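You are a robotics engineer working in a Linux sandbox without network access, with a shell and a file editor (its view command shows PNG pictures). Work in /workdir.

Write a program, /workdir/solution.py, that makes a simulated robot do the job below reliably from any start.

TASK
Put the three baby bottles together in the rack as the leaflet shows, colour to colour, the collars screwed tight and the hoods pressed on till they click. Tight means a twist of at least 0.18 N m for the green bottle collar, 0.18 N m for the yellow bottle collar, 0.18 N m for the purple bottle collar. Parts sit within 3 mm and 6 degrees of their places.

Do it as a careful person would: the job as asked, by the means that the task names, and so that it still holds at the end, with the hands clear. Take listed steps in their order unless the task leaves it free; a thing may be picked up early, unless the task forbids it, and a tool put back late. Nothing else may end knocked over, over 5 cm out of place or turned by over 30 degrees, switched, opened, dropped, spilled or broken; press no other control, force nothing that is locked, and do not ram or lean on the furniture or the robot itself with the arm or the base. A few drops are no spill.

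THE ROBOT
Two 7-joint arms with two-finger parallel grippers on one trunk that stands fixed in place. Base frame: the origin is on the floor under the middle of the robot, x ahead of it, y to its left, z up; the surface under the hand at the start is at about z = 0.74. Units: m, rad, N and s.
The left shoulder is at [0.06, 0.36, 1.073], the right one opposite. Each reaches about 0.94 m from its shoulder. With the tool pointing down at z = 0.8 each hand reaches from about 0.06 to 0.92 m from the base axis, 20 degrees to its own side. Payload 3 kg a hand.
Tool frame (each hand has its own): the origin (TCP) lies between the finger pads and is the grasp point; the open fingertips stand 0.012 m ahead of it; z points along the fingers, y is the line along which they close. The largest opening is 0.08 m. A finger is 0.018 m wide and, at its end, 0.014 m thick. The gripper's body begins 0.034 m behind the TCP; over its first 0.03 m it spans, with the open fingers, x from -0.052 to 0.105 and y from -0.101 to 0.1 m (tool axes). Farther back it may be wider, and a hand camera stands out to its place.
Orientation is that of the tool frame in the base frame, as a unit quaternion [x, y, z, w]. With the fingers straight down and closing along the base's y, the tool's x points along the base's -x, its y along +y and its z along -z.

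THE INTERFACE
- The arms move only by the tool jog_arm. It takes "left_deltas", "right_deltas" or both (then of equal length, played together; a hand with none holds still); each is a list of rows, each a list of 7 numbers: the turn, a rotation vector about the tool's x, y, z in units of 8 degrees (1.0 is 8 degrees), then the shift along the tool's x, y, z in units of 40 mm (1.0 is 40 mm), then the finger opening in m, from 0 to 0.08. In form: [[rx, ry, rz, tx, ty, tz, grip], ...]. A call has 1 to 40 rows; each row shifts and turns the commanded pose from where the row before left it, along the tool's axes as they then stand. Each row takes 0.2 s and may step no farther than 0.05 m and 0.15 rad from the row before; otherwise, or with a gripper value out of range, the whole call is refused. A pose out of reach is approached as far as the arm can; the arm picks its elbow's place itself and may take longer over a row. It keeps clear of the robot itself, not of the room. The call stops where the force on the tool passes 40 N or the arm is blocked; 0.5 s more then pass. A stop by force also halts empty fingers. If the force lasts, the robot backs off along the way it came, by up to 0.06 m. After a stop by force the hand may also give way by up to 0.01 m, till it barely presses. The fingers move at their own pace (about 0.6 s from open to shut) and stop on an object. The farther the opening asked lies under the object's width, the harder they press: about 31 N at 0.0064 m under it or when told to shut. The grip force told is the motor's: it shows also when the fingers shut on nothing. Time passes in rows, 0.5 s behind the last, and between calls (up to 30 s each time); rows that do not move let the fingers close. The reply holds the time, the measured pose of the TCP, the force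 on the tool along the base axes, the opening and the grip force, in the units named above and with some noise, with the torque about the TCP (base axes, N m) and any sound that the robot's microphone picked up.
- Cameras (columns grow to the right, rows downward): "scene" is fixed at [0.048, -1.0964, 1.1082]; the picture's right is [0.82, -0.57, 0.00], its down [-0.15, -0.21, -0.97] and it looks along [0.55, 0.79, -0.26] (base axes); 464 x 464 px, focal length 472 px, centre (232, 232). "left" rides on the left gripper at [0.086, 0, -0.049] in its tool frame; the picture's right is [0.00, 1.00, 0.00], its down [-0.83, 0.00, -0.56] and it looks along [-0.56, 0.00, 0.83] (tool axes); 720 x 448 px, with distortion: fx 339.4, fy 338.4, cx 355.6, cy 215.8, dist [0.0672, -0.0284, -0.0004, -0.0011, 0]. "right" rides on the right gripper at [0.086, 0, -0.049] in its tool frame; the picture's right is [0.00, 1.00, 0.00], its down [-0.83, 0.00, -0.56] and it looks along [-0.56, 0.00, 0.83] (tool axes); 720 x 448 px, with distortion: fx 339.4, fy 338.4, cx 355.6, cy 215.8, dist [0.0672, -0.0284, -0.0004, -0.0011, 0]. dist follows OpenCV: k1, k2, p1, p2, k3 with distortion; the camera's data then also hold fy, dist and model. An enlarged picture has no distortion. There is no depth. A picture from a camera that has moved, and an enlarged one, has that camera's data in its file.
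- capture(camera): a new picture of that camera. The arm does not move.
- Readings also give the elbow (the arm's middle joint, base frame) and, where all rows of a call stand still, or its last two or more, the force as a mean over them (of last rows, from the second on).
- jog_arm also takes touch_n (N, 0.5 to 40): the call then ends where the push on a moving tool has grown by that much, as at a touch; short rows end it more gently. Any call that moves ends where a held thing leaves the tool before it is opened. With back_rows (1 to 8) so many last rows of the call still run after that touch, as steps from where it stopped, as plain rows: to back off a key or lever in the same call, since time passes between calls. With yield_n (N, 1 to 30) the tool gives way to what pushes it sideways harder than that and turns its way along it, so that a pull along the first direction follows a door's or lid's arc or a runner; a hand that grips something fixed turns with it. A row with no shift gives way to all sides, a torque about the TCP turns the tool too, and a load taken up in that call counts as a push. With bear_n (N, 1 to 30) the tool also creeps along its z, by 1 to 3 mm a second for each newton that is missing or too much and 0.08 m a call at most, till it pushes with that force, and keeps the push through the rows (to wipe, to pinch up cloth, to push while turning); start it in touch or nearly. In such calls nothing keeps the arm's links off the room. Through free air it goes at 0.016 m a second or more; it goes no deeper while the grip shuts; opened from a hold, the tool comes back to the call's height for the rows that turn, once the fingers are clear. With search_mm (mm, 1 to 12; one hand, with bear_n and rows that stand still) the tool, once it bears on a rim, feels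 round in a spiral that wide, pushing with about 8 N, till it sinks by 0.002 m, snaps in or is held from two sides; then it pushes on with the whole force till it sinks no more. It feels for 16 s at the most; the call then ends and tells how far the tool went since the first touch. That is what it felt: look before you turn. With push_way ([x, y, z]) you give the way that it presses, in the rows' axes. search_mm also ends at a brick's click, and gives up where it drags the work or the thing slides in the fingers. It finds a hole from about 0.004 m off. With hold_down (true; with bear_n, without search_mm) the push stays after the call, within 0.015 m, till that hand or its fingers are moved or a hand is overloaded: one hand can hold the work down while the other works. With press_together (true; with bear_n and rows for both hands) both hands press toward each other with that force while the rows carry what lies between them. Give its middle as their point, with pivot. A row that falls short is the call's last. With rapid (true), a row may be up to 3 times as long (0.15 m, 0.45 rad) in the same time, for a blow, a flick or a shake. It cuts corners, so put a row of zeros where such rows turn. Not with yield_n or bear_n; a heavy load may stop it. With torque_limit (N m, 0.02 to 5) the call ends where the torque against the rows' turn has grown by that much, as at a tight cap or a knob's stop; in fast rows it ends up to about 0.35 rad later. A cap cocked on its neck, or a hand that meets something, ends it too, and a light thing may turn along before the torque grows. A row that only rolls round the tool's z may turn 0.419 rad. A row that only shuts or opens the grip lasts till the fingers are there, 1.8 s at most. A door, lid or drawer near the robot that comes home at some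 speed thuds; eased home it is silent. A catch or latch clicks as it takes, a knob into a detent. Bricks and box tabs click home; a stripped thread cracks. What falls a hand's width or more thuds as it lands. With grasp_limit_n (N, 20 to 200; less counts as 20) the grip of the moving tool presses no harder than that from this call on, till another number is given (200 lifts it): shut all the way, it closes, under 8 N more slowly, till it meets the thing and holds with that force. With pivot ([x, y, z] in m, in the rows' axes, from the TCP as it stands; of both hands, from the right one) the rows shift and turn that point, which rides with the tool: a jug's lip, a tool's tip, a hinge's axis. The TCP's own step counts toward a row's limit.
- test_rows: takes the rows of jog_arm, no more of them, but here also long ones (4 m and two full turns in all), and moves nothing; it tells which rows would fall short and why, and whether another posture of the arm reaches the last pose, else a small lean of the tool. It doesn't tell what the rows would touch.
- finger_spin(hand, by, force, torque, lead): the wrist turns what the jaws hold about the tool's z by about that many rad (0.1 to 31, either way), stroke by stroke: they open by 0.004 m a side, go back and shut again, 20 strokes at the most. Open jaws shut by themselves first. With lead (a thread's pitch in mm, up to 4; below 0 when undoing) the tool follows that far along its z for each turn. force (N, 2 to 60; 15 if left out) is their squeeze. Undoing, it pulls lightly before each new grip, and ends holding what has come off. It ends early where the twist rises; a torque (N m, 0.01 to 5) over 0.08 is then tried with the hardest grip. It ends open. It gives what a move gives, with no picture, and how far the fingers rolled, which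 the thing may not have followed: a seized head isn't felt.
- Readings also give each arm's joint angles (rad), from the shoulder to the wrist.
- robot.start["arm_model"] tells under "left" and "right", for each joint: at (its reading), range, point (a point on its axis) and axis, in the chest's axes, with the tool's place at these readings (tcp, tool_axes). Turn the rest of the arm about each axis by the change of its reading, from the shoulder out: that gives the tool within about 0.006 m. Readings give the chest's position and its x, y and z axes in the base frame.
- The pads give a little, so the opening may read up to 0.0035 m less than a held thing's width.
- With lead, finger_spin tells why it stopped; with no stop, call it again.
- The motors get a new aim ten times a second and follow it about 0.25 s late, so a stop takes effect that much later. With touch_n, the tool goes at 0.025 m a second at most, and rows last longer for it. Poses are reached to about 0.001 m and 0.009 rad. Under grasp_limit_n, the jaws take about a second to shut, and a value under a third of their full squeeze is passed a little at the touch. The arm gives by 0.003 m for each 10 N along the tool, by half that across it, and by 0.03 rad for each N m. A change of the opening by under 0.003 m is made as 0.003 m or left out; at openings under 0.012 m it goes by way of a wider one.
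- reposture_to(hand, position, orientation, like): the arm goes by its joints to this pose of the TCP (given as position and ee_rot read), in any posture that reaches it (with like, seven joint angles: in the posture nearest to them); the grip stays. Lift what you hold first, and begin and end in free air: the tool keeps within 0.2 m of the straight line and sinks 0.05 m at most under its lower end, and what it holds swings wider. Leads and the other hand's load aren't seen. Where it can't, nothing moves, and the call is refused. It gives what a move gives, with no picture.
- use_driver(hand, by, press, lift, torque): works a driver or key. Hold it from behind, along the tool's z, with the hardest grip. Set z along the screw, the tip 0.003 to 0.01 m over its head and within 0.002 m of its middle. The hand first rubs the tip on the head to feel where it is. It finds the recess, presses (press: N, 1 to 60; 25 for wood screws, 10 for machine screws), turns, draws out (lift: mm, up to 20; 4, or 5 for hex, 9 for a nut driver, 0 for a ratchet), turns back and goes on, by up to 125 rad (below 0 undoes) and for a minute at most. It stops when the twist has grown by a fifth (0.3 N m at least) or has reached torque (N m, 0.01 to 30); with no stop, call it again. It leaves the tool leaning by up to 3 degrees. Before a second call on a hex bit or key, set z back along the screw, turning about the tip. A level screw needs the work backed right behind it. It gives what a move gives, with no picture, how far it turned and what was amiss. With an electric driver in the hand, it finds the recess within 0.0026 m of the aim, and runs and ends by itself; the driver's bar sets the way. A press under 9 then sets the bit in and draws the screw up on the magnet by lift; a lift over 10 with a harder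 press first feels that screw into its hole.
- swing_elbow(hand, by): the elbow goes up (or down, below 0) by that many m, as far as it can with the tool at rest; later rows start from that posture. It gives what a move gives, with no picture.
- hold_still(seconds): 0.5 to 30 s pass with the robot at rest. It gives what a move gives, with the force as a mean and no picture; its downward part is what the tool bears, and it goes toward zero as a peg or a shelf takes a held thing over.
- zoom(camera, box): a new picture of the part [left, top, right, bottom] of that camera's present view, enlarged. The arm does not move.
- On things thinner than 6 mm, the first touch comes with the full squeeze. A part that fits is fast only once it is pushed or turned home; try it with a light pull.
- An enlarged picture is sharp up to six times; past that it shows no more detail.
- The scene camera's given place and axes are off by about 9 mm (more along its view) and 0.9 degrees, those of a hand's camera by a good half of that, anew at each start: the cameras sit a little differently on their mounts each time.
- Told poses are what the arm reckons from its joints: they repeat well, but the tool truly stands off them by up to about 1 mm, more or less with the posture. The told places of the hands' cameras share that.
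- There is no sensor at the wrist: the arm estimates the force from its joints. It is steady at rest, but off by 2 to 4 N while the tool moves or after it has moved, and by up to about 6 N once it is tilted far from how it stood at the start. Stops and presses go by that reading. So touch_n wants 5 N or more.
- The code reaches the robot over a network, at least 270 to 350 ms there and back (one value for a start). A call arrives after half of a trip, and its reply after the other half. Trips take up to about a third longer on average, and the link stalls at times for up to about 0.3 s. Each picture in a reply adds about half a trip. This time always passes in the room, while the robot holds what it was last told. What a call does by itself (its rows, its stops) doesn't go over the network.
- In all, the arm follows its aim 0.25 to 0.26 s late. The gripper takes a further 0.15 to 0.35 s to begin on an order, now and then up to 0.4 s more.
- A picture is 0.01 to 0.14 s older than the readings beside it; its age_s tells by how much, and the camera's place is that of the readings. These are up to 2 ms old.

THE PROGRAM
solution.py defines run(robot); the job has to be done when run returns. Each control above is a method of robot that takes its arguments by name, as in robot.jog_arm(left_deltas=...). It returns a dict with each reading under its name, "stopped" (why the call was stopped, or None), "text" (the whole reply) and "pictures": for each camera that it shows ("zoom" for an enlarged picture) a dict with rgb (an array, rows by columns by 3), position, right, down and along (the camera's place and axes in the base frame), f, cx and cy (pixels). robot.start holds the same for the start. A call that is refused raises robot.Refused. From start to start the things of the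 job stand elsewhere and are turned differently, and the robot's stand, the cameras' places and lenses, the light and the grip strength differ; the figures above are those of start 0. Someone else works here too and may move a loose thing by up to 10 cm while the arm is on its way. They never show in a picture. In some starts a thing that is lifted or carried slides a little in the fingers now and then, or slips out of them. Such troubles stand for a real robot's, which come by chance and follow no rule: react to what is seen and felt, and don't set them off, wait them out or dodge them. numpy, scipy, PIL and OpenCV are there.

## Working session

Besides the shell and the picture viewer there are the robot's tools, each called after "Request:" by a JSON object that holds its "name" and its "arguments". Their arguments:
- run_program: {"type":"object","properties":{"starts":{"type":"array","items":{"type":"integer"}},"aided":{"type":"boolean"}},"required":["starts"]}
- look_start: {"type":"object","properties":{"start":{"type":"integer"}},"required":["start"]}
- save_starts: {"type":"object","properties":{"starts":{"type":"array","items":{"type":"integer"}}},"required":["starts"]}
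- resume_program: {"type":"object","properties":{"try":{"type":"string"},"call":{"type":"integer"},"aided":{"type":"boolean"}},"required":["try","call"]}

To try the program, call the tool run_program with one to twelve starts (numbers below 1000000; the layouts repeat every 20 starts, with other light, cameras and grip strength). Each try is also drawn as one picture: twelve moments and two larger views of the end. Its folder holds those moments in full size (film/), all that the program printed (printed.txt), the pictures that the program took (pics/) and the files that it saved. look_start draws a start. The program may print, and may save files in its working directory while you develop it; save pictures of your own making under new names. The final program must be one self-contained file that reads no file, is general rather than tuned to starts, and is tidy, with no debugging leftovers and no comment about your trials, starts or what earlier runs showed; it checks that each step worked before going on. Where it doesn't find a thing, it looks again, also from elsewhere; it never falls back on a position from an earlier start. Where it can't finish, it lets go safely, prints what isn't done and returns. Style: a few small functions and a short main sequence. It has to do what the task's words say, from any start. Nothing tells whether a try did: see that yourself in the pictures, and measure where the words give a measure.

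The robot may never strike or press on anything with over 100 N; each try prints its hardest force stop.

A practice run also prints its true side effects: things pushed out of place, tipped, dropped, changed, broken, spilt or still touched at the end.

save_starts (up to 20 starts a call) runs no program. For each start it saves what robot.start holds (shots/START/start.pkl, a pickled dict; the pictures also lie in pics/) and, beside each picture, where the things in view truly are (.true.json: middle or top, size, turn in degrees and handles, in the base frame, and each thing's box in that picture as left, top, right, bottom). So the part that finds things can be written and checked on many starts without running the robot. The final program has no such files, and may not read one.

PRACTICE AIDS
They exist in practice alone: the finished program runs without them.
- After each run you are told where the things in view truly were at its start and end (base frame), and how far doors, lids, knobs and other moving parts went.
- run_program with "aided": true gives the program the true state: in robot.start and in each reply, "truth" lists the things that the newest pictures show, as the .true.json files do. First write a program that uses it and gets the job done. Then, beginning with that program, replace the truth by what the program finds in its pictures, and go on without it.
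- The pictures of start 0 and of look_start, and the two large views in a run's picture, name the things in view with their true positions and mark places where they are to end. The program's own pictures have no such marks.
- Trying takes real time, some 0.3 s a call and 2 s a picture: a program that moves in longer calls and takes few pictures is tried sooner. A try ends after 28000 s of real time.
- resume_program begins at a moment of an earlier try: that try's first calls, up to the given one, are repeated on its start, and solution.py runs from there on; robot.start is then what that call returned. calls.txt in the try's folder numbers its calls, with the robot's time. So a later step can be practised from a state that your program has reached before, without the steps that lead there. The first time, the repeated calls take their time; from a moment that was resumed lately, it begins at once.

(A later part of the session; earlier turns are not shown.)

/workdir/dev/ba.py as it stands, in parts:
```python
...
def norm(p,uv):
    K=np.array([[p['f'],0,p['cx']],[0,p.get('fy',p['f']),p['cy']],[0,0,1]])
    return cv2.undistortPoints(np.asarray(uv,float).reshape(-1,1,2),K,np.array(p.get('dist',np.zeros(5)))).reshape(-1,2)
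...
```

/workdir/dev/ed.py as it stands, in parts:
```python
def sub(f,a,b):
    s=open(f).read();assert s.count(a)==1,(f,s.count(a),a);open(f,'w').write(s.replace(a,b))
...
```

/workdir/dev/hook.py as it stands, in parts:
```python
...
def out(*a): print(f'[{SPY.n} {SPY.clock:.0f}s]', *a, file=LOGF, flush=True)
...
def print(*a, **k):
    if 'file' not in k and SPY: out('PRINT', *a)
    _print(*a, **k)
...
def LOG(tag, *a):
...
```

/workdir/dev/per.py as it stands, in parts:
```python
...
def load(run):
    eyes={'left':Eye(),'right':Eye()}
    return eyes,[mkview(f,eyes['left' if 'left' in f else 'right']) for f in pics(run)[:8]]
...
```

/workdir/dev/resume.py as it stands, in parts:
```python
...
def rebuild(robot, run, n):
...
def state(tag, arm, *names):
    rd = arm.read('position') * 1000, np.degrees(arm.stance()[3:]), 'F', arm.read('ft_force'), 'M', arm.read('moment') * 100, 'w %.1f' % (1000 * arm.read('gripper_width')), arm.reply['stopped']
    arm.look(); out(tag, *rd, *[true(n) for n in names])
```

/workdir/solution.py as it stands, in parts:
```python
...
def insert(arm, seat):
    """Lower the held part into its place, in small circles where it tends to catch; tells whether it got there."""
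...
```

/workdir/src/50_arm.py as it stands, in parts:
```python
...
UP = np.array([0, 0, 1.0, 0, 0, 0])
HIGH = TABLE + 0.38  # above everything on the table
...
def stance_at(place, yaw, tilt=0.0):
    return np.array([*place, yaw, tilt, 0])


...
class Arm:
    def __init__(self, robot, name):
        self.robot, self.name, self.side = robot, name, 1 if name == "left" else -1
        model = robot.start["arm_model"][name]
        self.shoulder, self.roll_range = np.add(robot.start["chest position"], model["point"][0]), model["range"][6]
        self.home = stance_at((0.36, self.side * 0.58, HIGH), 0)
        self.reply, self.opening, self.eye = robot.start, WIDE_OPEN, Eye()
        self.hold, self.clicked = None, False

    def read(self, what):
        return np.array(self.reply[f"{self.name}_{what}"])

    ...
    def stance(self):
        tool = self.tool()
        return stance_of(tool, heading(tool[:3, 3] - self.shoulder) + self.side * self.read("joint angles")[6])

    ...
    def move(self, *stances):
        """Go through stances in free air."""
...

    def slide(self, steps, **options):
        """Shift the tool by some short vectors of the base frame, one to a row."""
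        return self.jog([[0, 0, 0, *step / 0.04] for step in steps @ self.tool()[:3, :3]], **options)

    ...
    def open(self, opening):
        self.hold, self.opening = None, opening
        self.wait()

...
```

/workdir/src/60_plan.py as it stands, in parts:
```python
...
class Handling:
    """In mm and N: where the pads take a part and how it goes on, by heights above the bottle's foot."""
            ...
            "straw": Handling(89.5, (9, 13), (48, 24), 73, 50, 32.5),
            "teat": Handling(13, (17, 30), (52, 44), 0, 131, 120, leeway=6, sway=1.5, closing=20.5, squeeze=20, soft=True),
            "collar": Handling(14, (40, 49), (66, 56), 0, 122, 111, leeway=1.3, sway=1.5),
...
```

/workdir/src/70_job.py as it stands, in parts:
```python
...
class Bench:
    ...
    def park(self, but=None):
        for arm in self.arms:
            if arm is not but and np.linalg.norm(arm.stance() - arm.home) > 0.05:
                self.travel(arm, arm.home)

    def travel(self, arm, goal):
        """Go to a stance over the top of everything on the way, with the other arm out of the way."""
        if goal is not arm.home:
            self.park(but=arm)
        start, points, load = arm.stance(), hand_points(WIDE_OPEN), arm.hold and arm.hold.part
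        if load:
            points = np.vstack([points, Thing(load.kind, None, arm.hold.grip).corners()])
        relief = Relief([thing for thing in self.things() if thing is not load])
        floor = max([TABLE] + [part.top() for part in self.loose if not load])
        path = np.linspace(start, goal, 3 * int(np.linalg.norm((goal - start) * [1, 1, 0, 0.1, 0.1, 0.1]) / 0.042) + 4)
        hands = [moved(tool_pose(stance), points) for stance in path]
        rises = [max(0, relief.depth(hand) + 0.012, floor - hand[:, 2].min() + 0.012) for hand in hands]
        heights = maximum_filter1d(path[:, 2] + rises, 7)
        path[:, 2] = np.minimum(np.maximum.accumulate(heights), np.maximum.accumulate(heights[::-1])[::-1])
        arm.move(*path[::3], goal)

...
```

```bash
cd /workdir && cat dev/hook.py dev/fault.py dev/resume.py dev/data.py dev/vw.py dev/ed.py dev/sm.py; ls runs | tail -30
```

```text
# ======== practice only ========
import pickle, time, traceback
np.set_printoptions(precision=1, suppress=True, linewidth=200)
class Spy:
    def __init__(s, robot): s.r, s.start, s.n, s.clock, s.truth, s.Refused, s.t0 = robot, robot.start, 0, 0, [], robot.Refused, time.time()
    def __getattr__(s, name):
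        def call(**k):
            r = getattr(s.r, name)(**k); s.n += 1; s.clock = r.get('clock', s.clock)
            if name == 'capture': s.truth = r.get('truth', [])
            extra = [l for l in r['text'].split('\n') if l.startswith(('heard', 'search')) or 'first touch' in l]
            if name == 'test_rows' and 'fall short' in r['text']: out('  test', r['text'][:170])
            if r['stopped'] or extra:
                h = 'left' if 'left_deltas' in k else 'right'
                out('  STOP' if r['stopped'] else '  note', str(r['stopped']).replace('the force on the tool changed by as much as was asked', 'touch').split(';')[0][:120], [e[:200] for e in extra], {a: b for a, b in k.items() if 'deltas' not in a and a != 'push_way'}, r.get(h + '_position'), r.get(h + '_ft_force'), r.get(h + '_gripper_width'))
            return r
        return call
SPY = BENCH = None; NV = 0
LOGF = open('log.txt', 'w')
def out(*a): print(f'[{SPY.n} {SPY.clock:.0f}s]', *a, file=LOGF, flush=True)
_print = print
def print(*a, **k):
    if 'file' not in k and SPY: out('PRINT', *a)
    _print(*a, **k)
def terr(t):
    c = [x for x in SPY.truth if t.kind in x['name'] and (t.kind != 'bottle' or 'baby' in x['name']) and (t.colour in x['name'] or t.kind in ('teat', 'straw'))]
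    if not c: return ''
    x = min(c, key=lambda x: np.linalg.norm(t.middle() - x['centre']))
    return f"err {(t.middle() - x['centre']) * 1000} tilt {np.degrees(np.arccos(min(1, t.pose[2, 2]))):.1f}/{x.get('tilt', 0)}" + (f" yaw {np.degrees(heading(t.pose[:3, 0])):.1f}/{x['yaw']}" if t.kind == 'ring' else '')
_look = Arm.look
def look(arm):
    v = _look(arm); v.n = SPY.n; v.truth = SPY.truth
    v.meta = dict(hand=arm.name, tool=arm.tool(), width=float(arm.read('gripper_width')), eye=arm.eye.pose, blur=arm.eye.blur, truth=SPY.truth, things=[(t.kind, t.colour, t.pose.copy(), t.askew) for t in BENCH.things()],
                  load=arm.hold and (arm.hold.part.kind, arm.hold.part.colour, arm.hold.part.pose), seats=dict(BENCH.seats), tags=[])
    VIEWS[v.n] = v.meta
    return v
VIEWS = {}
_move = Arm.move
def move(arm, *stances):
    try: _move(arm, *stances)
    except Trouble as t:
        if not isinstance(t, Dropped): out('  SHORT', arm.name, 'goal', stances[-1][:3] * 1000, np.degrees(stances[-1][3:]), 'at', arm.stance()[:3] * 1000, np.degrees(arm.stance()[3:]), arm.reply[arm.name + '_joint angles'], arm.reply['text'][:300].replace('\n', ' | '))
        raise
Arm.move = move
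Arm.look = look
def LOG(tag, *a):
    global BENCH
    if tag == 'start': BENCH = a[0]; return
    for v in a:
        if isinstance(v, View): v.meta['tags'].append((tag, a[0].kind, a[0].colour, a[0].pose))
    sup = lambda: 'sup %.2f seen %.2f' % a[1].support(a[0]) + f' pic {a[1].n}'
    if tag == 'survey':
        out('survey', len(BENCH.loose), BENCH.missing(), [(f.kind, f.pose[:2, 3] * 1000) for f in BENCH.fixtures], [(m.eye.pose[:3, 3] * 1000, np.degrees(Rotation.from_matrix(m.eye.pose[:3, :3]).as_rotvec()) * 10) for m in BENCH.arms], 'real %.0f' % (time.time() - SPY.t0))
    elif tag in ('follow', 'axis', 'handles'): out(tag, a[0], a[0].middle() * 1000, sup(), terr(a[0]))
    elif tag in ('picked', 'passed'): out(tag, a[0].part, 'ASKEW' * a[0].part.askew, a[1].name, a[1].read('position') * 1000, np.degrees(a[1].stance()[3:]), 'slant %.0f open %.0f cost %.1f w %.1f' % (np.degrees(upright_tilt(a[0].grip)), a[0].opening * 1000, a[0].cost, 1000 * a[1].read('gripper_width')))
    elif tag == 'sight': pass
    elif tag == 'aim': out(tag, a[0], 'off', a[2] * 1000, 'sup %.2f seen %.2f' % a[3:5], f'pic {a[1].n}', terr(a[0]) if a[0].colour else '', '| load', terr(BENCH.fitter.hold.part) if BENCH.fitter.hold else '')
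    elif tag == 'grip':
        m, g1, g0 = a[:3]; T = m.tool(); t = m.hold.part; L = [0, 0, HANDLING[t.kind].lead * MM]; d = (moved(g1, L) - moved(g0, L)) * 1000
        out(tag + (' SLID' if np.linalg.norm(d) > 1.3 else ''), t, d, 'lean %.1f' % np.degrees(upright_tilt(g1) - upright_tilt(g0)), 'sup %.2f/%.2f' % a[3:5], f'pic {SPY.n}', terr(Thing(t.kind, t.colour, T @ g1)), '| before', terr(Thing(t.kind, t.colour, T @ g0)), np.degrees(m.stance()[3:]))
    elif tag in ('entry', 'depth'): out(tag, a[2] * 1000, 'F', a[1].read('ft_force'))
    elif tag == 'inspect': out(tag, a[0], 'off', a[2] * 1000, sup(), terr(a[0]))
    elif tag == 'stroke': out(tag, a[0], 'turned %.0f' % np.degrees(a[2] - a[1].stance()[3]), np.round(np.array(a[3]) * 100), 'left %.1f' % a[4], a[1].read('position') * 1000, a[1].read('ft_force'), 'w %.1f' % (1000 * a[1].read('gripper_width')))
    else: out(tag, *a)
_run = run
def run(robot):
    global SPY
    SPY = Spy(robot)
    try: _run(SPY)
    except Exception: out(traceback.format_exc()); raise
    finally:
        out('end real %.0f cpu %.0f' % (time.time() - SPY.t0, time.process_time())); pickle.dump(VIEWS, open('views.pkl', 'wb'))

# ======== practice only: open the jaws now and then in mid carry ========
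RNG = np.random.default_rng(int(time.time() * 1000) % 100000); FAULT = 0.3; DOOM = [False]; STREAK = [0, None]
_travel, _jog, _advance = Bench.travel, Arm.jog, advance
def travel(b, arm, goal):
    DOOM[0] = arm if arm.hold and STREAK[0] < 1 and RNG.random() < FAULT else False
    try: _travel(b, arm, goal)
    finally: DOOM[0] = False
def jog(arm, rows, **o):
    if DOOM[0] is arm and len(rows) > 5:
        DOOM[0] = False; k = int(RNG.integers(1, min(len(rows), 38) - 2)); rows = arm.deltas(rows[:k + 3]); key = next(iter(rows))
        for r in rows[key][k:]: r[6] = min(0.08, float(arm.read('gripper_width')) + 0.014)
        r = arm.robot.jog_arm(**rows); out('FAULT', arm.hold.part, arm.name, np.array(r[arm.name + '_position']) * 1000)
        return _jog(arm, [[0] * 6] * 5)
    return _jog(arm, rows, **o)
def advance(b, colour):
    state = sum(b.progress(c) for c in COLOURS)
    STREAK[:] = [STREAK[0] + 1 if state == STREAK[1] else 0, state]
    if STREAK[0] > 11: raise SPY.Refused('stuck')
    _advance(b, colour)
Bench.travel, Arm.jog = travel, jog

# ======== resumed experiments ========
def rebuild(robot, run, n):
    global BENCH
    M = pickle.load(open(f'/workdir/runs/{run}/views.pkl', 'rb')); m = M[max(k for k in M if k <= n)]
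    first = pickle.load(open(f'/workdir/shots/{int(run.split("start")[1].split("_")[0]) % 20}/start.pkl', 'rb'))
    robot.start = {**first, **robot.start}
    b = BENCH = Bench(robot)
    T = [Thing(*t) for t in m['things']]; b.fixtures = [t for t in T if t.kind not in MIDDLE]; b.rack = b.fixtures[0]; b.seats = dict(m['seats'])
    b.fitter = b.arms[1]; load = None
    for a in b.arms:
        last = M[max(k for k in M if k <= n and M[k]['hand'] == a.name)]; a.eye = Eye(last['eye'], last['blur']); a.opening = float(a.read('gripper_width'))
        if last is m and m['load']:
            load = next(t for t in T if np.allclose(t.pose, m['load'][2])); h = HANDLING[load.kind]
            a.hold = Hold(0, np.linalg.inv(m['tool']) @ load.pose, h.openings[0] * MM, h.widths, True, 0, load, a, stance_of(m['tool'])); a.opening = h.closing * MM
    for t in sorted((t for t in T if t.kind in MIDDLE), key=lambda t: ORDER.index(t.kind)):
        next((b.stacks[c] for c, s in b.seats.items() if np.linalg.norm((t.middle() - s[:3, 3])[:2]) < .01 and t is not load), b.loose).append(t)
    b.safe_area = cv2.convexHull(np.float32([t[2][:2, 3] for t in M[min(k for k in M if M[k]['seats'])]['things']]))
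    return b
def true(name):
    return [(np.array(x['centre']) * 1000, x.get('tilt'), x['yaw']) for x in SPY.truth if name in x['name']]
def state(tag, arm, *names):
    rd = arm.read('position') * 1000, np.degrees(arm.stance()[3:]), 'F', arm.read('ft_force'), 'M', arm.read('moment') * 100, 'w %.1f' % (1000 * arm.read('gripper_width')), arm.reply['stopped']
    arm.look(); out(tag, *rd, *[true(n) for n in names])
import json,glob,cv2,numpy as np,os,re
def pic(f):
    d=json.load(open(f[:-4]+'.json'));d={k:np.array(v) if isinstance(v,list) else v for k,v in d.items()}
    d['rgb']=cv2.imread(f)[...,::-1].copy();return d
def pics(run): return [f for f in sorted(glob.glob(run+'/pics/*.png')) if '/000_' not in f]
def truth(s):
    T={}
    for f in glob.glob(f'/workdir/shots/{s%20}/**/*.true.json',recursive=True):
        for t in json.load(open(f))['things']: T[(t['name'],tuple(t['centre']))]=t
    return list(T.values())
import sys,time,pickle;sys.path[:0]=['/workdir/dev']
exec(open('/workdir/dev/per.py').read())
def LOG(*a): pass
exec(''.join(open(f).read() for f in sorted(glob.glob('/workdir/src/[5-9]*.py'))))
_M={}
def metas(run):
    if run not in _M: _M[run]=pickle.load(open(f'/workdir/runs/{run}/views.pkl','rb'))
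    return _M[run]
def getview(run,n,eye=None):
    M=metas(run);m=M[n];fs=pics('/workdir/runs/'+run);ns=sorted(M)
    f=fs[len(fs)-len(ns)+ns.index(n)]
    p=pic(f);v=View(p,eye or Eye(m['eye'],m['blur']),m['tool'],m['width']);v.pic=p;v.meta=m;v.file=f;v.tool=m['tool'];v.n=n;v.run=run
    return v
def true_of(v,t):
    c=[x for x in v.meta['truth'] if t.kind in x['name'] and (t.kind!='bottle' or 'baby' in x['name']) and (t.colour in x['name'] or t.kind in('teat','straw'))]
    return min(c,key=lambda x:np.linalg.norm(t.middle()-x['centre'])) if c else None
def tagged(v): return [Thing(k,c,p) for _,k,c,p in v.meta['tags']]
def allthings(v): return [Thing(*t) for t in v.meta['things']]
def crop(v,things,s=3,pad=30,**k):
    im=draw(v,things,s,**k);q=np.vstack([v.project(t.corners())[0] for t in things]);a=np.maximum(q.min(0)-pad,0);b=np.minimum(q.max(0)+pad,v.shape[::-1])
    a,b=(a*s).astype(int),(b*s).astype(int);return im[a[1]:b[1],a[0]:b[0]]
def sheet(ims,cols,cw,ch,out='/tmp/v.png',labels=None):
    rows=(len(ims)+cols-1)//cols;M=np.zeros((rows*ch,cols*cw,3),np.uint8)
    for k,i in enumerate(ims):
        if not i.size: continue
        s=min(cw/i.shape[1],ch/i.shape[0]);i=cv2.resize(i,None,fx=s,fy=s,interpolation=cv2.INTER_AREA)[:ch,:cw].copy()
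        if labels: cv2.putText(i,str(labels[k]),(3,14),0,.5,(0,255,255),1)
        r,c=divmod(k,cols);M[r*ch:r*ch+i.shape[0],c*cw:c*cw+i.shape[1]]=i
    cv2.imwrite(out,M)
if sys.argv[0].endswith("vw.py"):
    run=sys.argv[1];full='-f' in sys.argv;ns=[int(a) for a in sys.argv[2:] if a[0]!='-'];ims=[]
    for n in ns:
        v=getview(run,n);T=tagged(v)
        ims.append(draw(v,(allthings(v) if '-a' in sys.argv else T),2) if full or not T else crop(v,T))
    if full: sheet(ims,1 if len(ns)==1 else 2,*((1440,896) if len(ns)==1 else (720,448)),labels=ns)
    else: sheet(ims,min(3,len(ns)),480,480,labels=ns)
class Fake:
    def __init__(s,start): s.start=pickle.load(open(f'/workdir/shots/{start%20}/start.pkl','rb'))
    def test_rows(s,**k): return {'text':''}
def getbench(run,n=None):
    M=metas(run);m=M[n or max(M)];b=Bench(Fake(int(run.split('start')[1].split('_')[0])))
    T=[Thing(*t) for t in m['things']];b.fixtures=[t for t in T if t.kind not in MIDDLE];b.rack=b.fixtures[0];b.seats=m['seats']
    for t in T:
        if t.kind in MIDDLE: next((b.stacks[c] for c,s in b.seats.items() if np.linalg.norm((t.middle()-s[:3,3])[:2])<.01),b.loose).append(t)
    b.fitter=b.arms[1];b.safe_area=cv2.convexHull(np.float32([t.middle()[:2] for t in b.things()]))
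    return b
def plan_map(b,marks=(),out='/tmp/v.png'):
    r=Relief(b.things());im=cv2.applyColorMap((np.clip((r.top-TABLE)/.13,0,1)*215+40*(r.top>0)).astype('u1'),cv2.COLORMAP_JET);im[r.top==0]=0
    for m in marks: cv2.circle(im,tuple(int(c[0]) for c in r.cells(np.array([m])))[::-1],3,(255,255,255),1)
    cv2.imwrite(out,cv2.resize(im[80:460,120:760][::-1,::-1],None,fx=2,fy=2,interpolation=cv2.INTER_NEAREST))
def sub(f,a,b):
    s=open(f).read();assert s.count(a)==1,(f,s.count(a),a);open(f,'w').write(s.replace(a,b))
def cut(f,a,b,new):
    "replace from marker a up to marker b (None = end)"
    s=open(f).read();i=s.index(a);j=s.index(b,i+1) if b else len(s);open(f,'w').write(s[:i]+new+s[j:])
import sys,re,glob,numpy as np
for d in sorted(glob.glob(f'/workdir/runs/{sys.argv[1]}_*')):
    try: L=open(d+'/log.txt').read().split('\n')
    except FileNotFoundError: print(d,'no log');continue
    tw=[round(np.mean([float(x) for x in m.group(1).split()])) for l in L if 'stroke' in l for m in [re.search(r'turned \S+ \[([^\]]+)\]',l)] if m]
    print('==',d[14:],'twists',tw,'passes',sum('passed' in l for l in L),'tests',sum('  test' in l for l in L),'retry',sum(' depth ' in l for l in L)-15,[l for l in L if 'end real' in l])
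    for l in L:
        if re.search('PRINT|SHORT|SLID|Traceback|Error|ASKEW|FAULT',l) or ('STOP' in l and 'touch [' not in l): print('  ',l[:int(sys.argv[2]) if len(sys.argv)>2 else 150])
032_start97
033_start97
034_start74
035_start100
035_start101
035_start103
035_start105
035_start106
035_start107
035_start109
035_start112
036_start101
037_start103
038_start100
038_start101
038_start103
038_start105
038_start113
038_start116
038_start118
038_start122
039_start118
040_start124
040_start126
040_start127
040_start128
040_start130
040_start131
041_start131
042_start131
```

```bash
cd /workdir && sed -i "s|def pics(run): return \[f for f in sorted(glob.glob(run+'/pics/\*.png'))|def pics(run): return [f for f in sorted(glob.glob(run+'/pics/*.png'),key=lambda f:(int(os.path.basename(f).split('_')[0]),f))|" dev/data.py && grep -n "def pics" dev/data.py; grep -n -B14 -m1 SHORT runs/040_start126/log.txt | cut -c1-420; echo; grep -n -B10 -m1 SHORT runs/040_start128/log.txt | cut -c1-420; echo; grep -n -B3 -m2 "can't be brought" runs/040_start127/log.txt | cut -c1-320; python - <<'E'
import pickle
s=pickle.load(open('shots/0/start.pkl','rb'))
print(s['arm_model']['right']); print(s['arm_model']['left']['range'])
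E
```

```text
5:def pics(run): return [f for f in sorted(glob.glob(run+'/pics/*.png'),key=lambda f:(int(os.path.basename(f).split('_')[0]),f)) if '/000_' not in f]
134-[484 944s] picked yellow hood  right [ 419.4 -177.9  765.3] [ 82.4 -19.8  -0. ] slant -20 open 66 cost 1.6 w 45.2
135-[488 950s]   STOP stopped in row 7 (right hand): touch [] {'touch_n': 6} [0.4204, -0.1779, 0.7653] [2.0, -1.1, 0.0] 0.0452
136-[488 950s] passed yellow hood  right [ 420.4 -177.9  765.3] [ 90.1 -19.9  -0.3] slant -20 open 66 cost 1.6 w 45.2
137-[493 957s] follow yellow hood [ 420.2 -179.3  764. ] sup 0.83 seen 0.99 pic 493 err [0.2 0.7 0. ] tilt 0.0/0
138-[498 971s] follow yellow hood [ 419.9 -178.7  764. ] sup 0.95 seen 0.99 pic 498 err [-0.1  1.3  0. ] tilt 0.0/0
139-[502 978s] picked yellow hood  right [ 421.1 -178.7  764.8] [ -8. -20.  -0.] slant -20 open 66 cost 1.6 w 45.6
140-[506 987s]   STOP stopped in row 8 (right hand): touch [] {'touch_n': 6} [0.4203, -0.1778, 0.7646] [4.0, -1.6, -1.4] 0.0456
141-[506 987s] passed yellow hood  right [ 420.3 -177.8  764.6] [ 89.9 -19.6  -0.2] slant -20 open 66 cost 1.6 w 45.6
142-[511 993s] follow yellow hood [ 420.  -179.1  764. ] sup 0.83 seen 0.99 pic 511 err [-0.   0.9 -0. ] tilt 0.0/0
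143-[515 1006s] follow yellow hood [ 419.7 -178.8  764. ] sup 0.85 seen 0.99 pic 515 err [-0.3  1.2 -0. ] tilt 0.0/0
144-[519 1014s] picked yellow hood  right [ 418.6 -178.6  765.4] [-15.2  20.1   0. ] slant 20 open 66 cost 2.3 w 44.1
145-[523 1023s]   STOP stopped in row 8 (right hand): touch [] {'touch_n': 6} [0.4197, -0.1804, 0.7655] [2.4, 0.2, 0.6] 0.0441
146-[523 1023s] passed yellow hood  right [ 419.7 -180.4  765.5] [90.  20.  -0.3] slant 20 open 66 cost 2.3 w 44.1
147-[528 1029s] follow yellow hood [ 419.5 -179.6  764. ] sup 0.81 seen 0.99 pic 528 err [ 0.5 -0.6 -0. ] tilt 0.0/0
148:[531 1035s]   SHORT right goal [ 360. -580. 1120.] [0. 0. 0.] at [ 399.9 -309.   933.4] [61.8 14.4 -0.8] [-1.089, 0.059, 1.052, 2.433, -2.834, -0.576, 1.772] clock: 1035.1 | left_position: [0.3614, 0.5809, 1.118] | left_ee_rot: [0.001, 1.0, 0.0, 0.0] | left_ft_force: [-1.6, -0.2, 0.1] | left_moment: [0.3, -0.34, -0.07] | left_gripper_width: 0.0722 | left_gripper_force: 0.0 | left_joint angles: [0.892, -1.428, -0.

74-[281 550s] follow yellow collar [ 500.6 -179.9  750. ] sup 0.99 seen 0.99 pic 281 err [-0.4 -0.9  0. ] tilt 0.0/0
75-[285 557s] picked yellow collar  right [ 500.3 -179.8  756.5] [-0.  0.  0.] slant 0 open 66 cost 0.4 w 46.9
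76-[290 564s]   STOP stopped in row 8 (right hand): touch [] {'touch_n': 6} [0.5004, -0.1798, 0.7564] [-1.6, -0.4, -2.0] 0.0469
77-[290 564s] passed yellow collar  right [ 500.4 -179.8  756.4] [0. 0. 0.] slant 0 open 66 cost 0.4 w 46.9
78-[295 570s] follow yellow collar [ 501.  -179.6  750. ] sup 0.99 seen 0.99 pic 295 err [-0.  -0.6  0. ] tilt 0.0/0
79-[299 579s] follow yellow collar [ 501. -180.  750.] sup 1.00 seen 0.99 pic 299 err [-0. -1.  0.] tilt 0.0/0
80-[303 586s] picked yellow collar  right [ 500.3 -181.3  756.7] [75.  20.  -0.1] slant 20 open 66 cost 1.0 w 45.9
81-[307 595s]   STOP stopped in row 8 (right hand): touch [] {'touch_n': 6} [0.4987, -0.1813, 0.7567] [-0.9, 0.4, -0.4] 0.0459
82-[307 595s] passed yellow collar  right [ 498.7 -181.3  756.7] [ 0.1 18.4 -0.1] slant 20 open 66 cost 1.0 w 45.9
83-[312 601s] follow yellow collar [ 499.8 -181.   750. ] sup 0.99 seen 0.99 pic 312 err [-0.2 -1.   0. ] tilt 0.0/0
84:[315 607s]   SHORT right goal [ 360. -580. 1120.] [0. 0. 0.] at [ 445.3 -319.4  944.9] [ 0.2 12.4  0.1] [-0.878, 0.119, 1.079, 2.316, 2.876, -0.569, -2.751] clock: 606.6 | left_position: [0.3599, 0.5804, 1.1192] | left_ee_rot: [-0.001, 1.0, 0.001, -0.002] | left_ft_force: [-0.4, -1.1, -1.1] | left_moment: [0.22, -0.11, -0.06] | left_gripper_width: 0.052 | left_gripper_force: 0.0 | left_joint angles: [0.85, -1.377,

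221-[1464 2954s]   test right hand would fall short: row 6, 7 (row 6: joint 1 at its end (1 is at the shoulder); short by 0.036 m and 0.349 rad; another posture of the arm reaches the last pose)
222-[1465 2954s]   test right hand would fall short: row 2, 3 (row 2: joint 1, 7 at its end (1 is at the shoulder); short by 0.071 m and 0.105 rad; another posture of the arm reaches the last po
223-[1466 2954s]   test right hand would fall short: row 6, 7 (row 6: joint 1 at its end (1 is at the shoulder); short by 0.036 m and 0.401 rad; another posture of the arm reaches the last pose)
224:[1466 2954s] PRINT Trouble: the green hood can't be brought to the rack in this hold
--
242-[1495 2984s]   test right hand would fall short: row 3, 4 (row 3: joint 1 at its end (1 is at the shoulder); short by 0.034 m and 0.175 rad; another posture of the arm reaches the last pose)
243-[1496 2984s]   test right hand would fall short: row 4, 5 (row 4: joint 1 at its end (1 is at the shoulder); short by 0.036 m and 0.244 rad; another posture of the arm reaches the last pose)
244-[1497 2984s]   test right hand would fall short: row 3, 4 (row 3: joint 1 at its end (1 is at the shoulder); short by 0.034 m and 0.192 rad; another posture of the arm reaches the last pose)
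245:[1497 2984s] PRINT Trouble: the green hood can't be brought to the rack in this hold
{'at': [0.18186, 0.21066, 0.07871, 1.80554, -0.01798, 1.12626, 0.26581], 'range': [[-2.86234, 2.86234], [-1.72788, 1.72788], [-2.86234, 2.86234], [0.10472, 3.03687], [-2.86234, 2.86234], [-0.57596, 3.12414], [-3.64774, 2.07694]], 'point': [[0.06, -0.36, 0.0], [0.06, -0.36, 0.0], [0.125, -0.348, 0.309], [0.2029, -0.3271, 0.2918], [0.572, -0.2279, 0.2011], [0.572, -0.2279, 0.2011], [0.6568, -0.2047, 0.094]], 'axis': [[0.0, 0.0, 1.0], [-0.1808, 0.9835, 0.0], [0.2057, 0.0378, 0.9779], [-0.2558, 0.9666, 0.0164], [0.8708, 0.2378, -0.4302], [-0.2633, 0.9647, 0.0002], [-0.0003, 0.0002, -1.0]], 'slides': [False, False, False, False, False, False, False], 'tcp': [0.6568, -0.2047, -0.006], 'tool_axes': [[-1.0, -0.0006, 0.0003], [-0.0006, 1.0, 0.0002], [-0.0003, 0.0002, -1.0]]}
[[-2.86234, 2.86234], [-1.72788, 1.72788], [-2.86234, 2.86234], [0.10472, 3.03687], [-2.86234, 2.86234], [-0.57596, 3.12414], [-3.64774, 2.07694]]
```

```bash
cd /workdir && cp -r src /tmp/src_v3a && python - <<'E'
import sys;sys.path.insert(0,'dev')
from ed import *
f='src/50_arm.py'
sub(f,'''        self.home = stance_at((0.36, self.side * 0.58, HIGH), 0)
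''','''        self.home, self.posture = stance_at((0.36, self.side * 0.58, HIGH), 0), list(map(float, model["at"]))
''')
sub(f,'''    def slide(self, steps, **options):''','''    def wound_up(self):
        """Whether the shoulder has crept towards its end, or the wrist has flipped over."""
        joints = self.read("joint angles")
        return max(abs(joints[[0, 2]])) > 2.1 or (abs(joints[4]) > 2.1 and joints[5] < 0)

    def unwind(self):
        """Rise as far as the arm gets, and go home into the posture of the start."""
        with suppress(FellShort):
            self.move(self.stance() + UP * (HIGH - self.stance()[2]))
        LOG("unwind", self.name, self.read("joint angles"), self.read("position") * 1000)
        with suppress(self.robot.Refused):
            self.reply = self.robot.reposture_to(hand=self.name, position=self.home[:3].tolist(),
                                                 orientation=[0, 1, 0, 0], like=self.posture)
        LOG("unwound", self.name, self.read("joint angles"), self.read("position") * 1000, self.reply["text"][-300:])

    def slide(self, steps, **options):''')
f='src/70_job.py'
sub(f,'''            self.park(but=arm)
        start,''','''            self.park(but=arm)
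        if arm.wound_up():
            arm.unwind()
        start,''')
f='src/60_plan.py'
sub(f,'''Handling(13, (17, 30), (52, 44), 0, 131, 120, leeway=6, sway=1.5, closing=20.5, squeeze=20, soft=True)''','''Handling(13, (16, 30), (52, 44), 0, 131, 120, leeway=6, sway=1.5, closing=17, soft=True)''')
E
cat > /tmp/x.py <<'E'
def _run(robot):
    b = rebuild(robot, '040_start126', 528)
    a = b.fitter
    out(a.read('joint angles'), a.read('position'))
    b.park()
    state('home', a)
    out(a.read('joint angles'), a.read('position'))
    b.travel(a, stance_at((0.45,-0.18,0.95),0))
    out(a.read('joint angles'), a.read('position'))
E
cat src/*.py dev/hook.py dev/resume.py /tmp/x.py > solution.py; sed -n 525,533p runs/040_start126/calls.txt | cut -c1-150; head -3 runs/040_start126/calls.txt | cut -c1-200
```

```text
525 1026.1 s jog_arm
526 1027.4 s jog_arm
527 1029.1 s jog_arm
528 1029.4 s capture
529 1032.7 s jog_arm
530 1033.9 s jog_arm
531 1035.1 s jog_arm
532 1036.4 s jog_arm
533 1037.6 s jog_arm
1 1.3 s jog_arm
2 2.4 s jog_arm
3 5.9 s jog_arm
```

Request:
{"name": "resume_program", "arguments": {"try": "040_start126", "call": 528, "aided": true}}

```text
start 126: the program ran to its end; ended at 1044 s after 7 calls; force stops 0; side effects: none; picture: runs/043_start126/film.png
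truly, at the start (base frame, m): green banded baby bottle middle [0.72, 0.154, 0.799], turned -92.0 degrees; green handle ring middle [0.606, 0.189, 0.765], turned -140.0 degrees; vent straw middle [0.601, -0.637, 0.752], turned -8.0 degrees; bottle teat middle [0.502, -0.003, 0.759], turned 92.0 degrees; yellow banded baby bottle middle [0.797, 0.197, 0.799], turned 96.0 degrees; yellow handle ring middle [0.461, 0.225, 0.765], turned 72.0 degrees; vent straw middle [0.703, -0.586, 0.752], turned 91.0 degrees; bottle teat middle [0.391, -0.405, 0.759], turned -153.0 degrees; purple banded baby bottle middle [0.646, 0.301, 0.799], turned -140.0 degrees; purple handle ring middle [0.539, 0.37, 0.765], turned 95.0 degrees; vent straw middle [0.52, -0.589, 0.752], turned -135.0 degrees; bottle teat middle [0.493, -0.27, 0.759], turned 95.0 degrees; green bottle collar middle [0.436, -0.077, 0.75], turned 42.0 degrees; green bottle hood middle [0.479, -0.428, 0.764], turned 180.0 degrees; yellow bottle collar middle [0.355, -0.066, 0.75], turned 177.0 degrees; yellow bottle hood middle [0.422, -0.209, 0.764], turned 163.0 degrees
truly, at the end (base frame, m): green banded baby bottle middle [0.59, -0.024, 0.807], turned -114.0 degrees; green handle ring middle [0.59, -0.023, 0.827], turned -90.0 degrees; vent straw middle [0.515, -0.266, 0.765], turned 34.0 degrees; bottle teat middle [0.502, -0.003, 0.759], turned 92.0 degrees; yellow banded baby bottle middle [0.59, -0.149, 0.807], turned 75.0 degrees; yellow handle ring middle [0.59, -0.149, 0.827], turned 91.0 degrees; vent straw middle [0.59, -0.024, 0.83], turned 101.0 degrees; bottle teat middle [0.391, -0.405, 0.759], turned -153.0 degrees; purple banded baby bottle middle [0.59, -0.274, 0.807], turned 28.0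 degrees; purple handle ring middle [0.591, -0.274, 0.827], turned -90.0 degrees; vent straw middle [0.59, -0.149, 0.83], turned 49.0 degrees; bottle teat middle [0.493, -0.27, 0.759], turned 95.0 degrees; green bottle collar middle [0.436, -0.077, 0.75], turned 42.0 degrees; green bottle hood middle [0.479, -0.428, 0.764], turned 180.0 degrees; yellow bottle collar middle [0.355, -0.066, 0.75], turned 177.0 degrees; yellow bottle hood middle [0.419, -0.179, 0.764], turned 45.0 degrees
```

```bash
cd /workdir && cut -c1-520 runs/043_start126/log.txt; grep -n "wound_up\|unwind" src/*.py
```

```text
[0 0s] [ 0.4  0.5 -0.3  2.3 -2.1 -0.6  0.7] [ 0.4 -0.2  0.8]
[3 1034s]   SHORT right goal [ 419.4 -189.3 1120. ] [90.1 20.  -0.2] at [ 417.3 -188.7  911.2] [89.8 20.3 -1. ] [-0.398, 0.29, 0.648, 2.255, -2.831, -0.579, 1.536] clock: 1033.7 | left_position: [0.3617, 0.581, 1.1182] | left_ee_rot: [0.001, 1.0, 0.0, 0.0] | left_ft_force: [-1.9, -1.0, 0.4] | left_moment: [0.32, -0.26, -0.02] | left_gripper_width: 0.0722 | left_gripper_force: 0.1 | left_joint angles: [0.892, -1.428, -0.929, 2.395, -0.981, 1.874, 0.284] | left_elbow: [-0.0799,
[3 1034s] unwind right [-0.4  0.3  0.6  2.3 -2.8 -0.6  1.5] [ 417.3 -188.7  911.2]
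[4 1039s] unwound right [ 0.1 -0.7 -0.6  2.5 -0.4  1.3 -0.3] [ 359.5 -579.8 1120.5] oment: [-0.07, 0.22, 0.04]
right_gripper_width: 0.0661
right_gripper_force: 0.2
right_joint angles: [0.113, -0.73, -0.616, 2.484, -0.407, 1.312, -0.26]
right_elbow: [-0.0941, -0.4249, 1.3529]
chest position: [0.0, 0.0001, 1.0731]
chest axes: [[1.0, 0.0, 0.0], [0.0, 1.0, -0.0001], [0.0, 0.0001, 1.0]]
[6 1040s] home [ 360.  -580.1 1119.5] [-0.1  0.3 -0.1] F [ 1.9 -0.8 -1.5] M [-2. 23. 13.] w 66.1 None
[6 1040s] [ 0.1 -0.7 -0.6  2.5 -0.4  1.3 -0.3] [ 0.4 -0.6  1.1]
[7 1044s] [ 0.5 -0.2 -0.1  2.6 -0.   0.7  0.4] [ 0.4 -0.2  0.9]
[7 1044s] end real 12 cpu 1
src/50_arm.py:124:    def wound_up(self):
src/50_arm.py:129:    def unwind(self):
src/50_arm.py:133:        LOG("unwind", self.name, self.read("joint angles"), self.read("position") * 1000)
src/70_job.py:63:        if arm.wound_up():
src/70_job.py:64:            arm.unwind()
```

```bash
cd /workdir && python - <<'E'
import sys;sys.path.insert(0,'dev')
from ed import *
sub('src/70_job.py','''            if arm is not but and np.linalg.norm(arm.stance() - arm.home) > 0.05:''','''            if arm is not but and (np.linalg.norm(arm.stance() - arm.home) > 0.05 or arm.wound_up()):''')
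E
grep -n "ring\|FAULT" runs/040_start130/log.txt | cut -c1-210 | sed -n 1,70p
```

```text
27:[118 242s] follow green ring [479.1 -25.2 765. ] sup 0.90 seen 1.00 pic 118 err [0.1 0.8 0. ] tilt 0.0/0 yaw 77.1/-103.0
28:[122 250s] picked green ring  right [478.8 -25.3 788.6] [76.9  0.2 -0.1] slant 0 open 72 cost 0.4 w 51.0
29:[127 255s] grip green ring [-0.   0.  -0.7] lean 0.0 sup 0.70/0.96 pic 127 err [-0.1  0.7  0.1] tilt 0.3/0 yaw 89.8/-90.0 | before err [-0.1  0.7 -0.6] tilt 0.3/0 yaw 89.8/-90.0 [89.8 -0.2 -0. ]
33:[137 270s] inspect green ring off [0.2 0.2 0. ] sup 0.81 seen 1.00 pic 137 err [0.3 1.  0. ] tilt 0.0/0 yaw 90.7/-89.0
34:[141 281s] follow yellow ring [720.2 297.2 765. ] sup 0.99 seen 1.00 pic 141 err [0.2 0.2 0. ] tilt 0.0/0 yaw 116.3/116.0
35:[145 288s] picked yellow ring  left [719.8 297.8 788.4] [-63.6  -0.1  -0.1] slant 0 open 72 cost 0.5 w 51.0
36:[148 292s] FAULT yellow ring left [608.2 149.2 839.3]
37:[149 295s] PRINT Trouble: the yellow ring left the fingers
38:[161 326s] follow yellow ring [618.6 179.4 758.5] sup 0.96 seen 1.00 pic 161 err [-0.4 -0.6  0.5] tilt 69.4/70 yaw -61.2/119.0
39:[165 333s] picked yellow ring  right [646.6 139.2 765.8] [29.   4.3  0.2] slant -65 open 24 cost 0.8 w 5.9
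41:[169 342s] passed yellow ring  right [461.7 -31.9 767.2] [-60.  -55.2   0.5] slant -65 open 24 cost 0.8 w 5.9
42:[174 348s] follow yellow ring [503.1  -0.4 765. ] sup 0.06 seen 0.87 pic 174 err [  1.1  20.6 -22. ] tilt 0.0/36 yaw -154.0/51.0
43:[175 351s] PRINT Trouble: the yellow ring clings to a finger
45:[178 355s] passed yellow ring  right [462.  -31.8 777.4] [-60.  -55.1   0.1] slant -65 open 24 cost 0.8 w 7.9
46:[183 361s] follow yellow ring [501.    1.1 765. ] sup 0.12 seen 0.84 pic 183 err [-1.   2.1  7. ] tilt 0.0/70 yaw -150.4/38.0
47:[195 393s] follow yellow ring [502.1  -1.4 756.4] sup 0.94 seen 1.00 pic 195 err [ 0.1 -0.4 -1.6] tilt 69.3/70 yaw -141.9/38.0
48:[199 400s] picked yellow ring  left [466.4 -34.7 764.2] [-52.4   9.4   0.3] slant -60 open 24 cost 0.9 w 6.2
49:[203 410s] passed yellow ring  left [687.   63.6 764.7] [ 59.9 -55.3   0.2] slant -60 open 24 cost 0.9 w 6.1
50:[209 418s] follow yellow ring [641.  82. 765.] sup 0.05 seen 0.84 pic 209 err [-14. -10. -20.] tilt 0.0/38 yaw -31.8/169.0
51:[221 452s] follow yellow ring [672.  107.  758.3] sup 0.96 seen 1.00 pic 221 err [-0.  -0.   0.3] tilt 69.3/70 yaw -48.9/131.0
52:[225 459s] picked yellow ring  right [707.3  72.7 765.5] [41.3  4.1 -0.2] slant -65 open 24 cost 1.3 w 5.9
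54:[229 470s] passed yellow ring  right [461.7 -30.7 767.4] [-60.1 -55.2   0.9] slant -65 open 24 cost 1.3 w 5.9
55:[234 476s] follow yellow ring [502.1  -2.  765. ] sup 0.05 seen 0.84 pic 234 err [  1.1  18.  -22. ] tilt 0.0/39 yaw -155.4/52.0
56:[247 510s] follow yellow ring [527.2  34.  756.8] sup 0.95 seen 0.87 pic 247 err [ 0.2  0.  -1.2] tilt 69.6/70 yaw -108.2/-109.0
57:[251 517s] picked yellow ring ASKEW left [507.6 -10.8 765.8] [-18.3  -9.7   0.5] slant 60 open 24 cost 1.4 w 6.0
59:[255 525s] passed yellow ring ASKEW left [593.5  63.3 769.4] [-59.9  35.6   0.3] slant 60 open 24 cost 1.4 w 6.0
60:[260 532s] follow yellow ring [638.7  84.7 765. ] sup 0.22 seen 1.00 pic 260 err [-4.3  9.7  7. ] tilt 0.0/70 yaw -149.8/-149.0
61:[271 556s] follow purple ring [488.5 102.1 765. ] sup 0.94 seen 1.00 pic 271 err [ 0.5  0.1 -0. ] tilt 0.0/0 yaw 2.7/3.0
62:[275 563s] picked purple ring  right [488.8 103.3 789.1] [ 2.6 -0.  -0.3] slant 0 open 72 cost 0.7 w 51.0
64:[279 568s] PRINT Trouble: the purple ring left the fingers
65:[291 595s] follow purple ring [514.8  19.8 758.6] sup 0.94 seen 1.00 pic 291 err [ 0.8 -0.2  0.6] tilt 69.3/70 yaw 17.1/17.0
66:[295 602s] picked purple ring  right [466.1   9.2 765.6] [107.3   8.9  -0.4] slant -60 open 24 cost 0.9 w 6.1
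72:[303 611s] passed purple ring  right [468.4 -17.7 766.5] [149.8 -54.8  -0.1] slant -60 open 24 cost 0.9 w 6.1
73:[308 618s] follow purple ring [499.  23. 765.] sup 0.04 seen 0.86 pic 308 err [ 19.   1. -22.] tilt 0.0/37 yaw 60.5/39.0
74:[309 620s] PRINT Trouble: the purple ring clings to a finger
80:[316 625s] passed purple ring  right [468.1 -18.3 778.9] [150.2 -55.1   0.2] slant -60 open 24 cost 0.9 w 7.8
81:[321 630s] follow purple ring [507.4  13.9 765. ] sup 0.12 seen 0.95 pic 321 err [-5.6  5.9  7. ] tilt 0.0/70 yaw 50.5/37.0
82:[333 663s] follow purple ring [513.5   7.9 758.6] sup 0.93 seen 1.00 pic 333 err [ 0.5 -0.1  0.6] tilt 69.2/70 yaw 37.6/37.0
83:[337 670s] picked purple ring  right [472.6 -18.  766.2] [127.5   9.    0.1] slant -60 open 24 cost 1.0 w 5.9
89:[345 679s] passed purple ring  right [467.6 -17.7 766.3] [149.7 -55.   -0.6] slant -60 open 24 cost 1.0 w 5.9
90:[350 685s] follow purple ring [498.3  26.4 765. ] sup 0.11 seen 0.89 pic 350 err [ 8.3 -1.6  7. ] tilt 0.0/70 yaw 55.1/26.0
91:[362 718s] follow purple ring [490.2  28.  758.3] sup 0.93 seen 1.00 pic 362 err [0.2 0.  0.3] tilt 69.3/70 yaw 26.6/26.0
92:[366 725s] picked purple ring  right [443.9   9.9 765.8] [116.6   8.9  -0. ] slant -60 open 24 cost 0.9 w 5.9
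98:[374 735s] passed purple ring  right [467.3 -17.7 766.4] [150.  -54.8  -0.6] slant -60 open 24 cost 0.9 w 5.9
99:[379 741s] follow purple ring [498.5  17.9 765. ] sup 0.10 seen 0.90 pic 379 err [-3.5  3.9  7. ] tilt 0.0/70 yaw 61.2/45.0
100:[391 768s] follow purple ring [501.9  14.9 757.3] sup 0.94 seen 0.85 pic 391 err [-0.1  0.9 -0.7] tilt 69.6/70 yaw 45.3/45.0
101:[395 775s] picked purple ring  left [533.6  52.3 765.4] [-44.8  -9.5  -0.1] slant 60 open 24 cost 1.3 w 6.1
103:[399 783s] passed purple ring  left [529.2  88.7 769.2] [-90.1  35.7   0. ] slant 60 open 24 cost 1.3 w 6.1
104:[404 789s] follow purple ring [480.7  82.6 765. ] sup 0.20 seen 1.00 pic 404 err [ 0.7 10.6  7. ] tilt 0.0/70 yaw -0.7/-1.0
105:[416 831s] follow yellow ring [643.7  75.1 758.5] sup 0.91 seen 1.00 pic 416 err [0.7 0.1 0.5] tilt 69.3/70 yaw 30.7/-149.0
106:[420 838s] picked yellow ring  right [684.  104.3 765.8] [120.7   9.1  -0.2] slant -60 open 24 cost 1.1 w 5.9
108:[425 854s] passed yellow ring  right [ 413.7 -323.3  765.7] [-119.9  -54.9    0.5] slant -60 open 24 cost 1.1 w 5.9
109:[430 860s] follow yellow ring [ 464.7 -342.6  765. ] sup 0.84 seen 0.90 pic 430 err [-0.3 -0.6 -0. ] tilt 0.0/0 yaw 150.4/-30.0
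110:[435 874s] follow yellow ring [ 465.2 -341.9  765. ] sup 0.93 seen 1.00 pic 435 err [ 0.2  0.1 -0. ] tilt 0.0/0 yaw 150.4/-30.0
111:[439 881s] picked yellow ring  right [ 464.5 -341.5  789. ] [-29.5  -0.3   0.2] slant 0 open 72 cost 0.9 w 51.0
112:[444 889s] passed yellow ring  right [ 520.2 -180.7  789. ] [29.8 -0.1 -0.1] slant -0 open 72 cost 0.9 w 51.0
113:[450 896s] follow yellow ring [ 520.8 -180.5  765. ] sup 0.93 seen 1.00 pic 450 err [-0.2  0.5  0. ] tilt 0.0/0 yaw -150.4/30.0
116:[451 900s] PRINT Not done: the yellow bottle, from its ring on
117:[451 900s] PRINT Not done: the purple bottle, from its ring on
```

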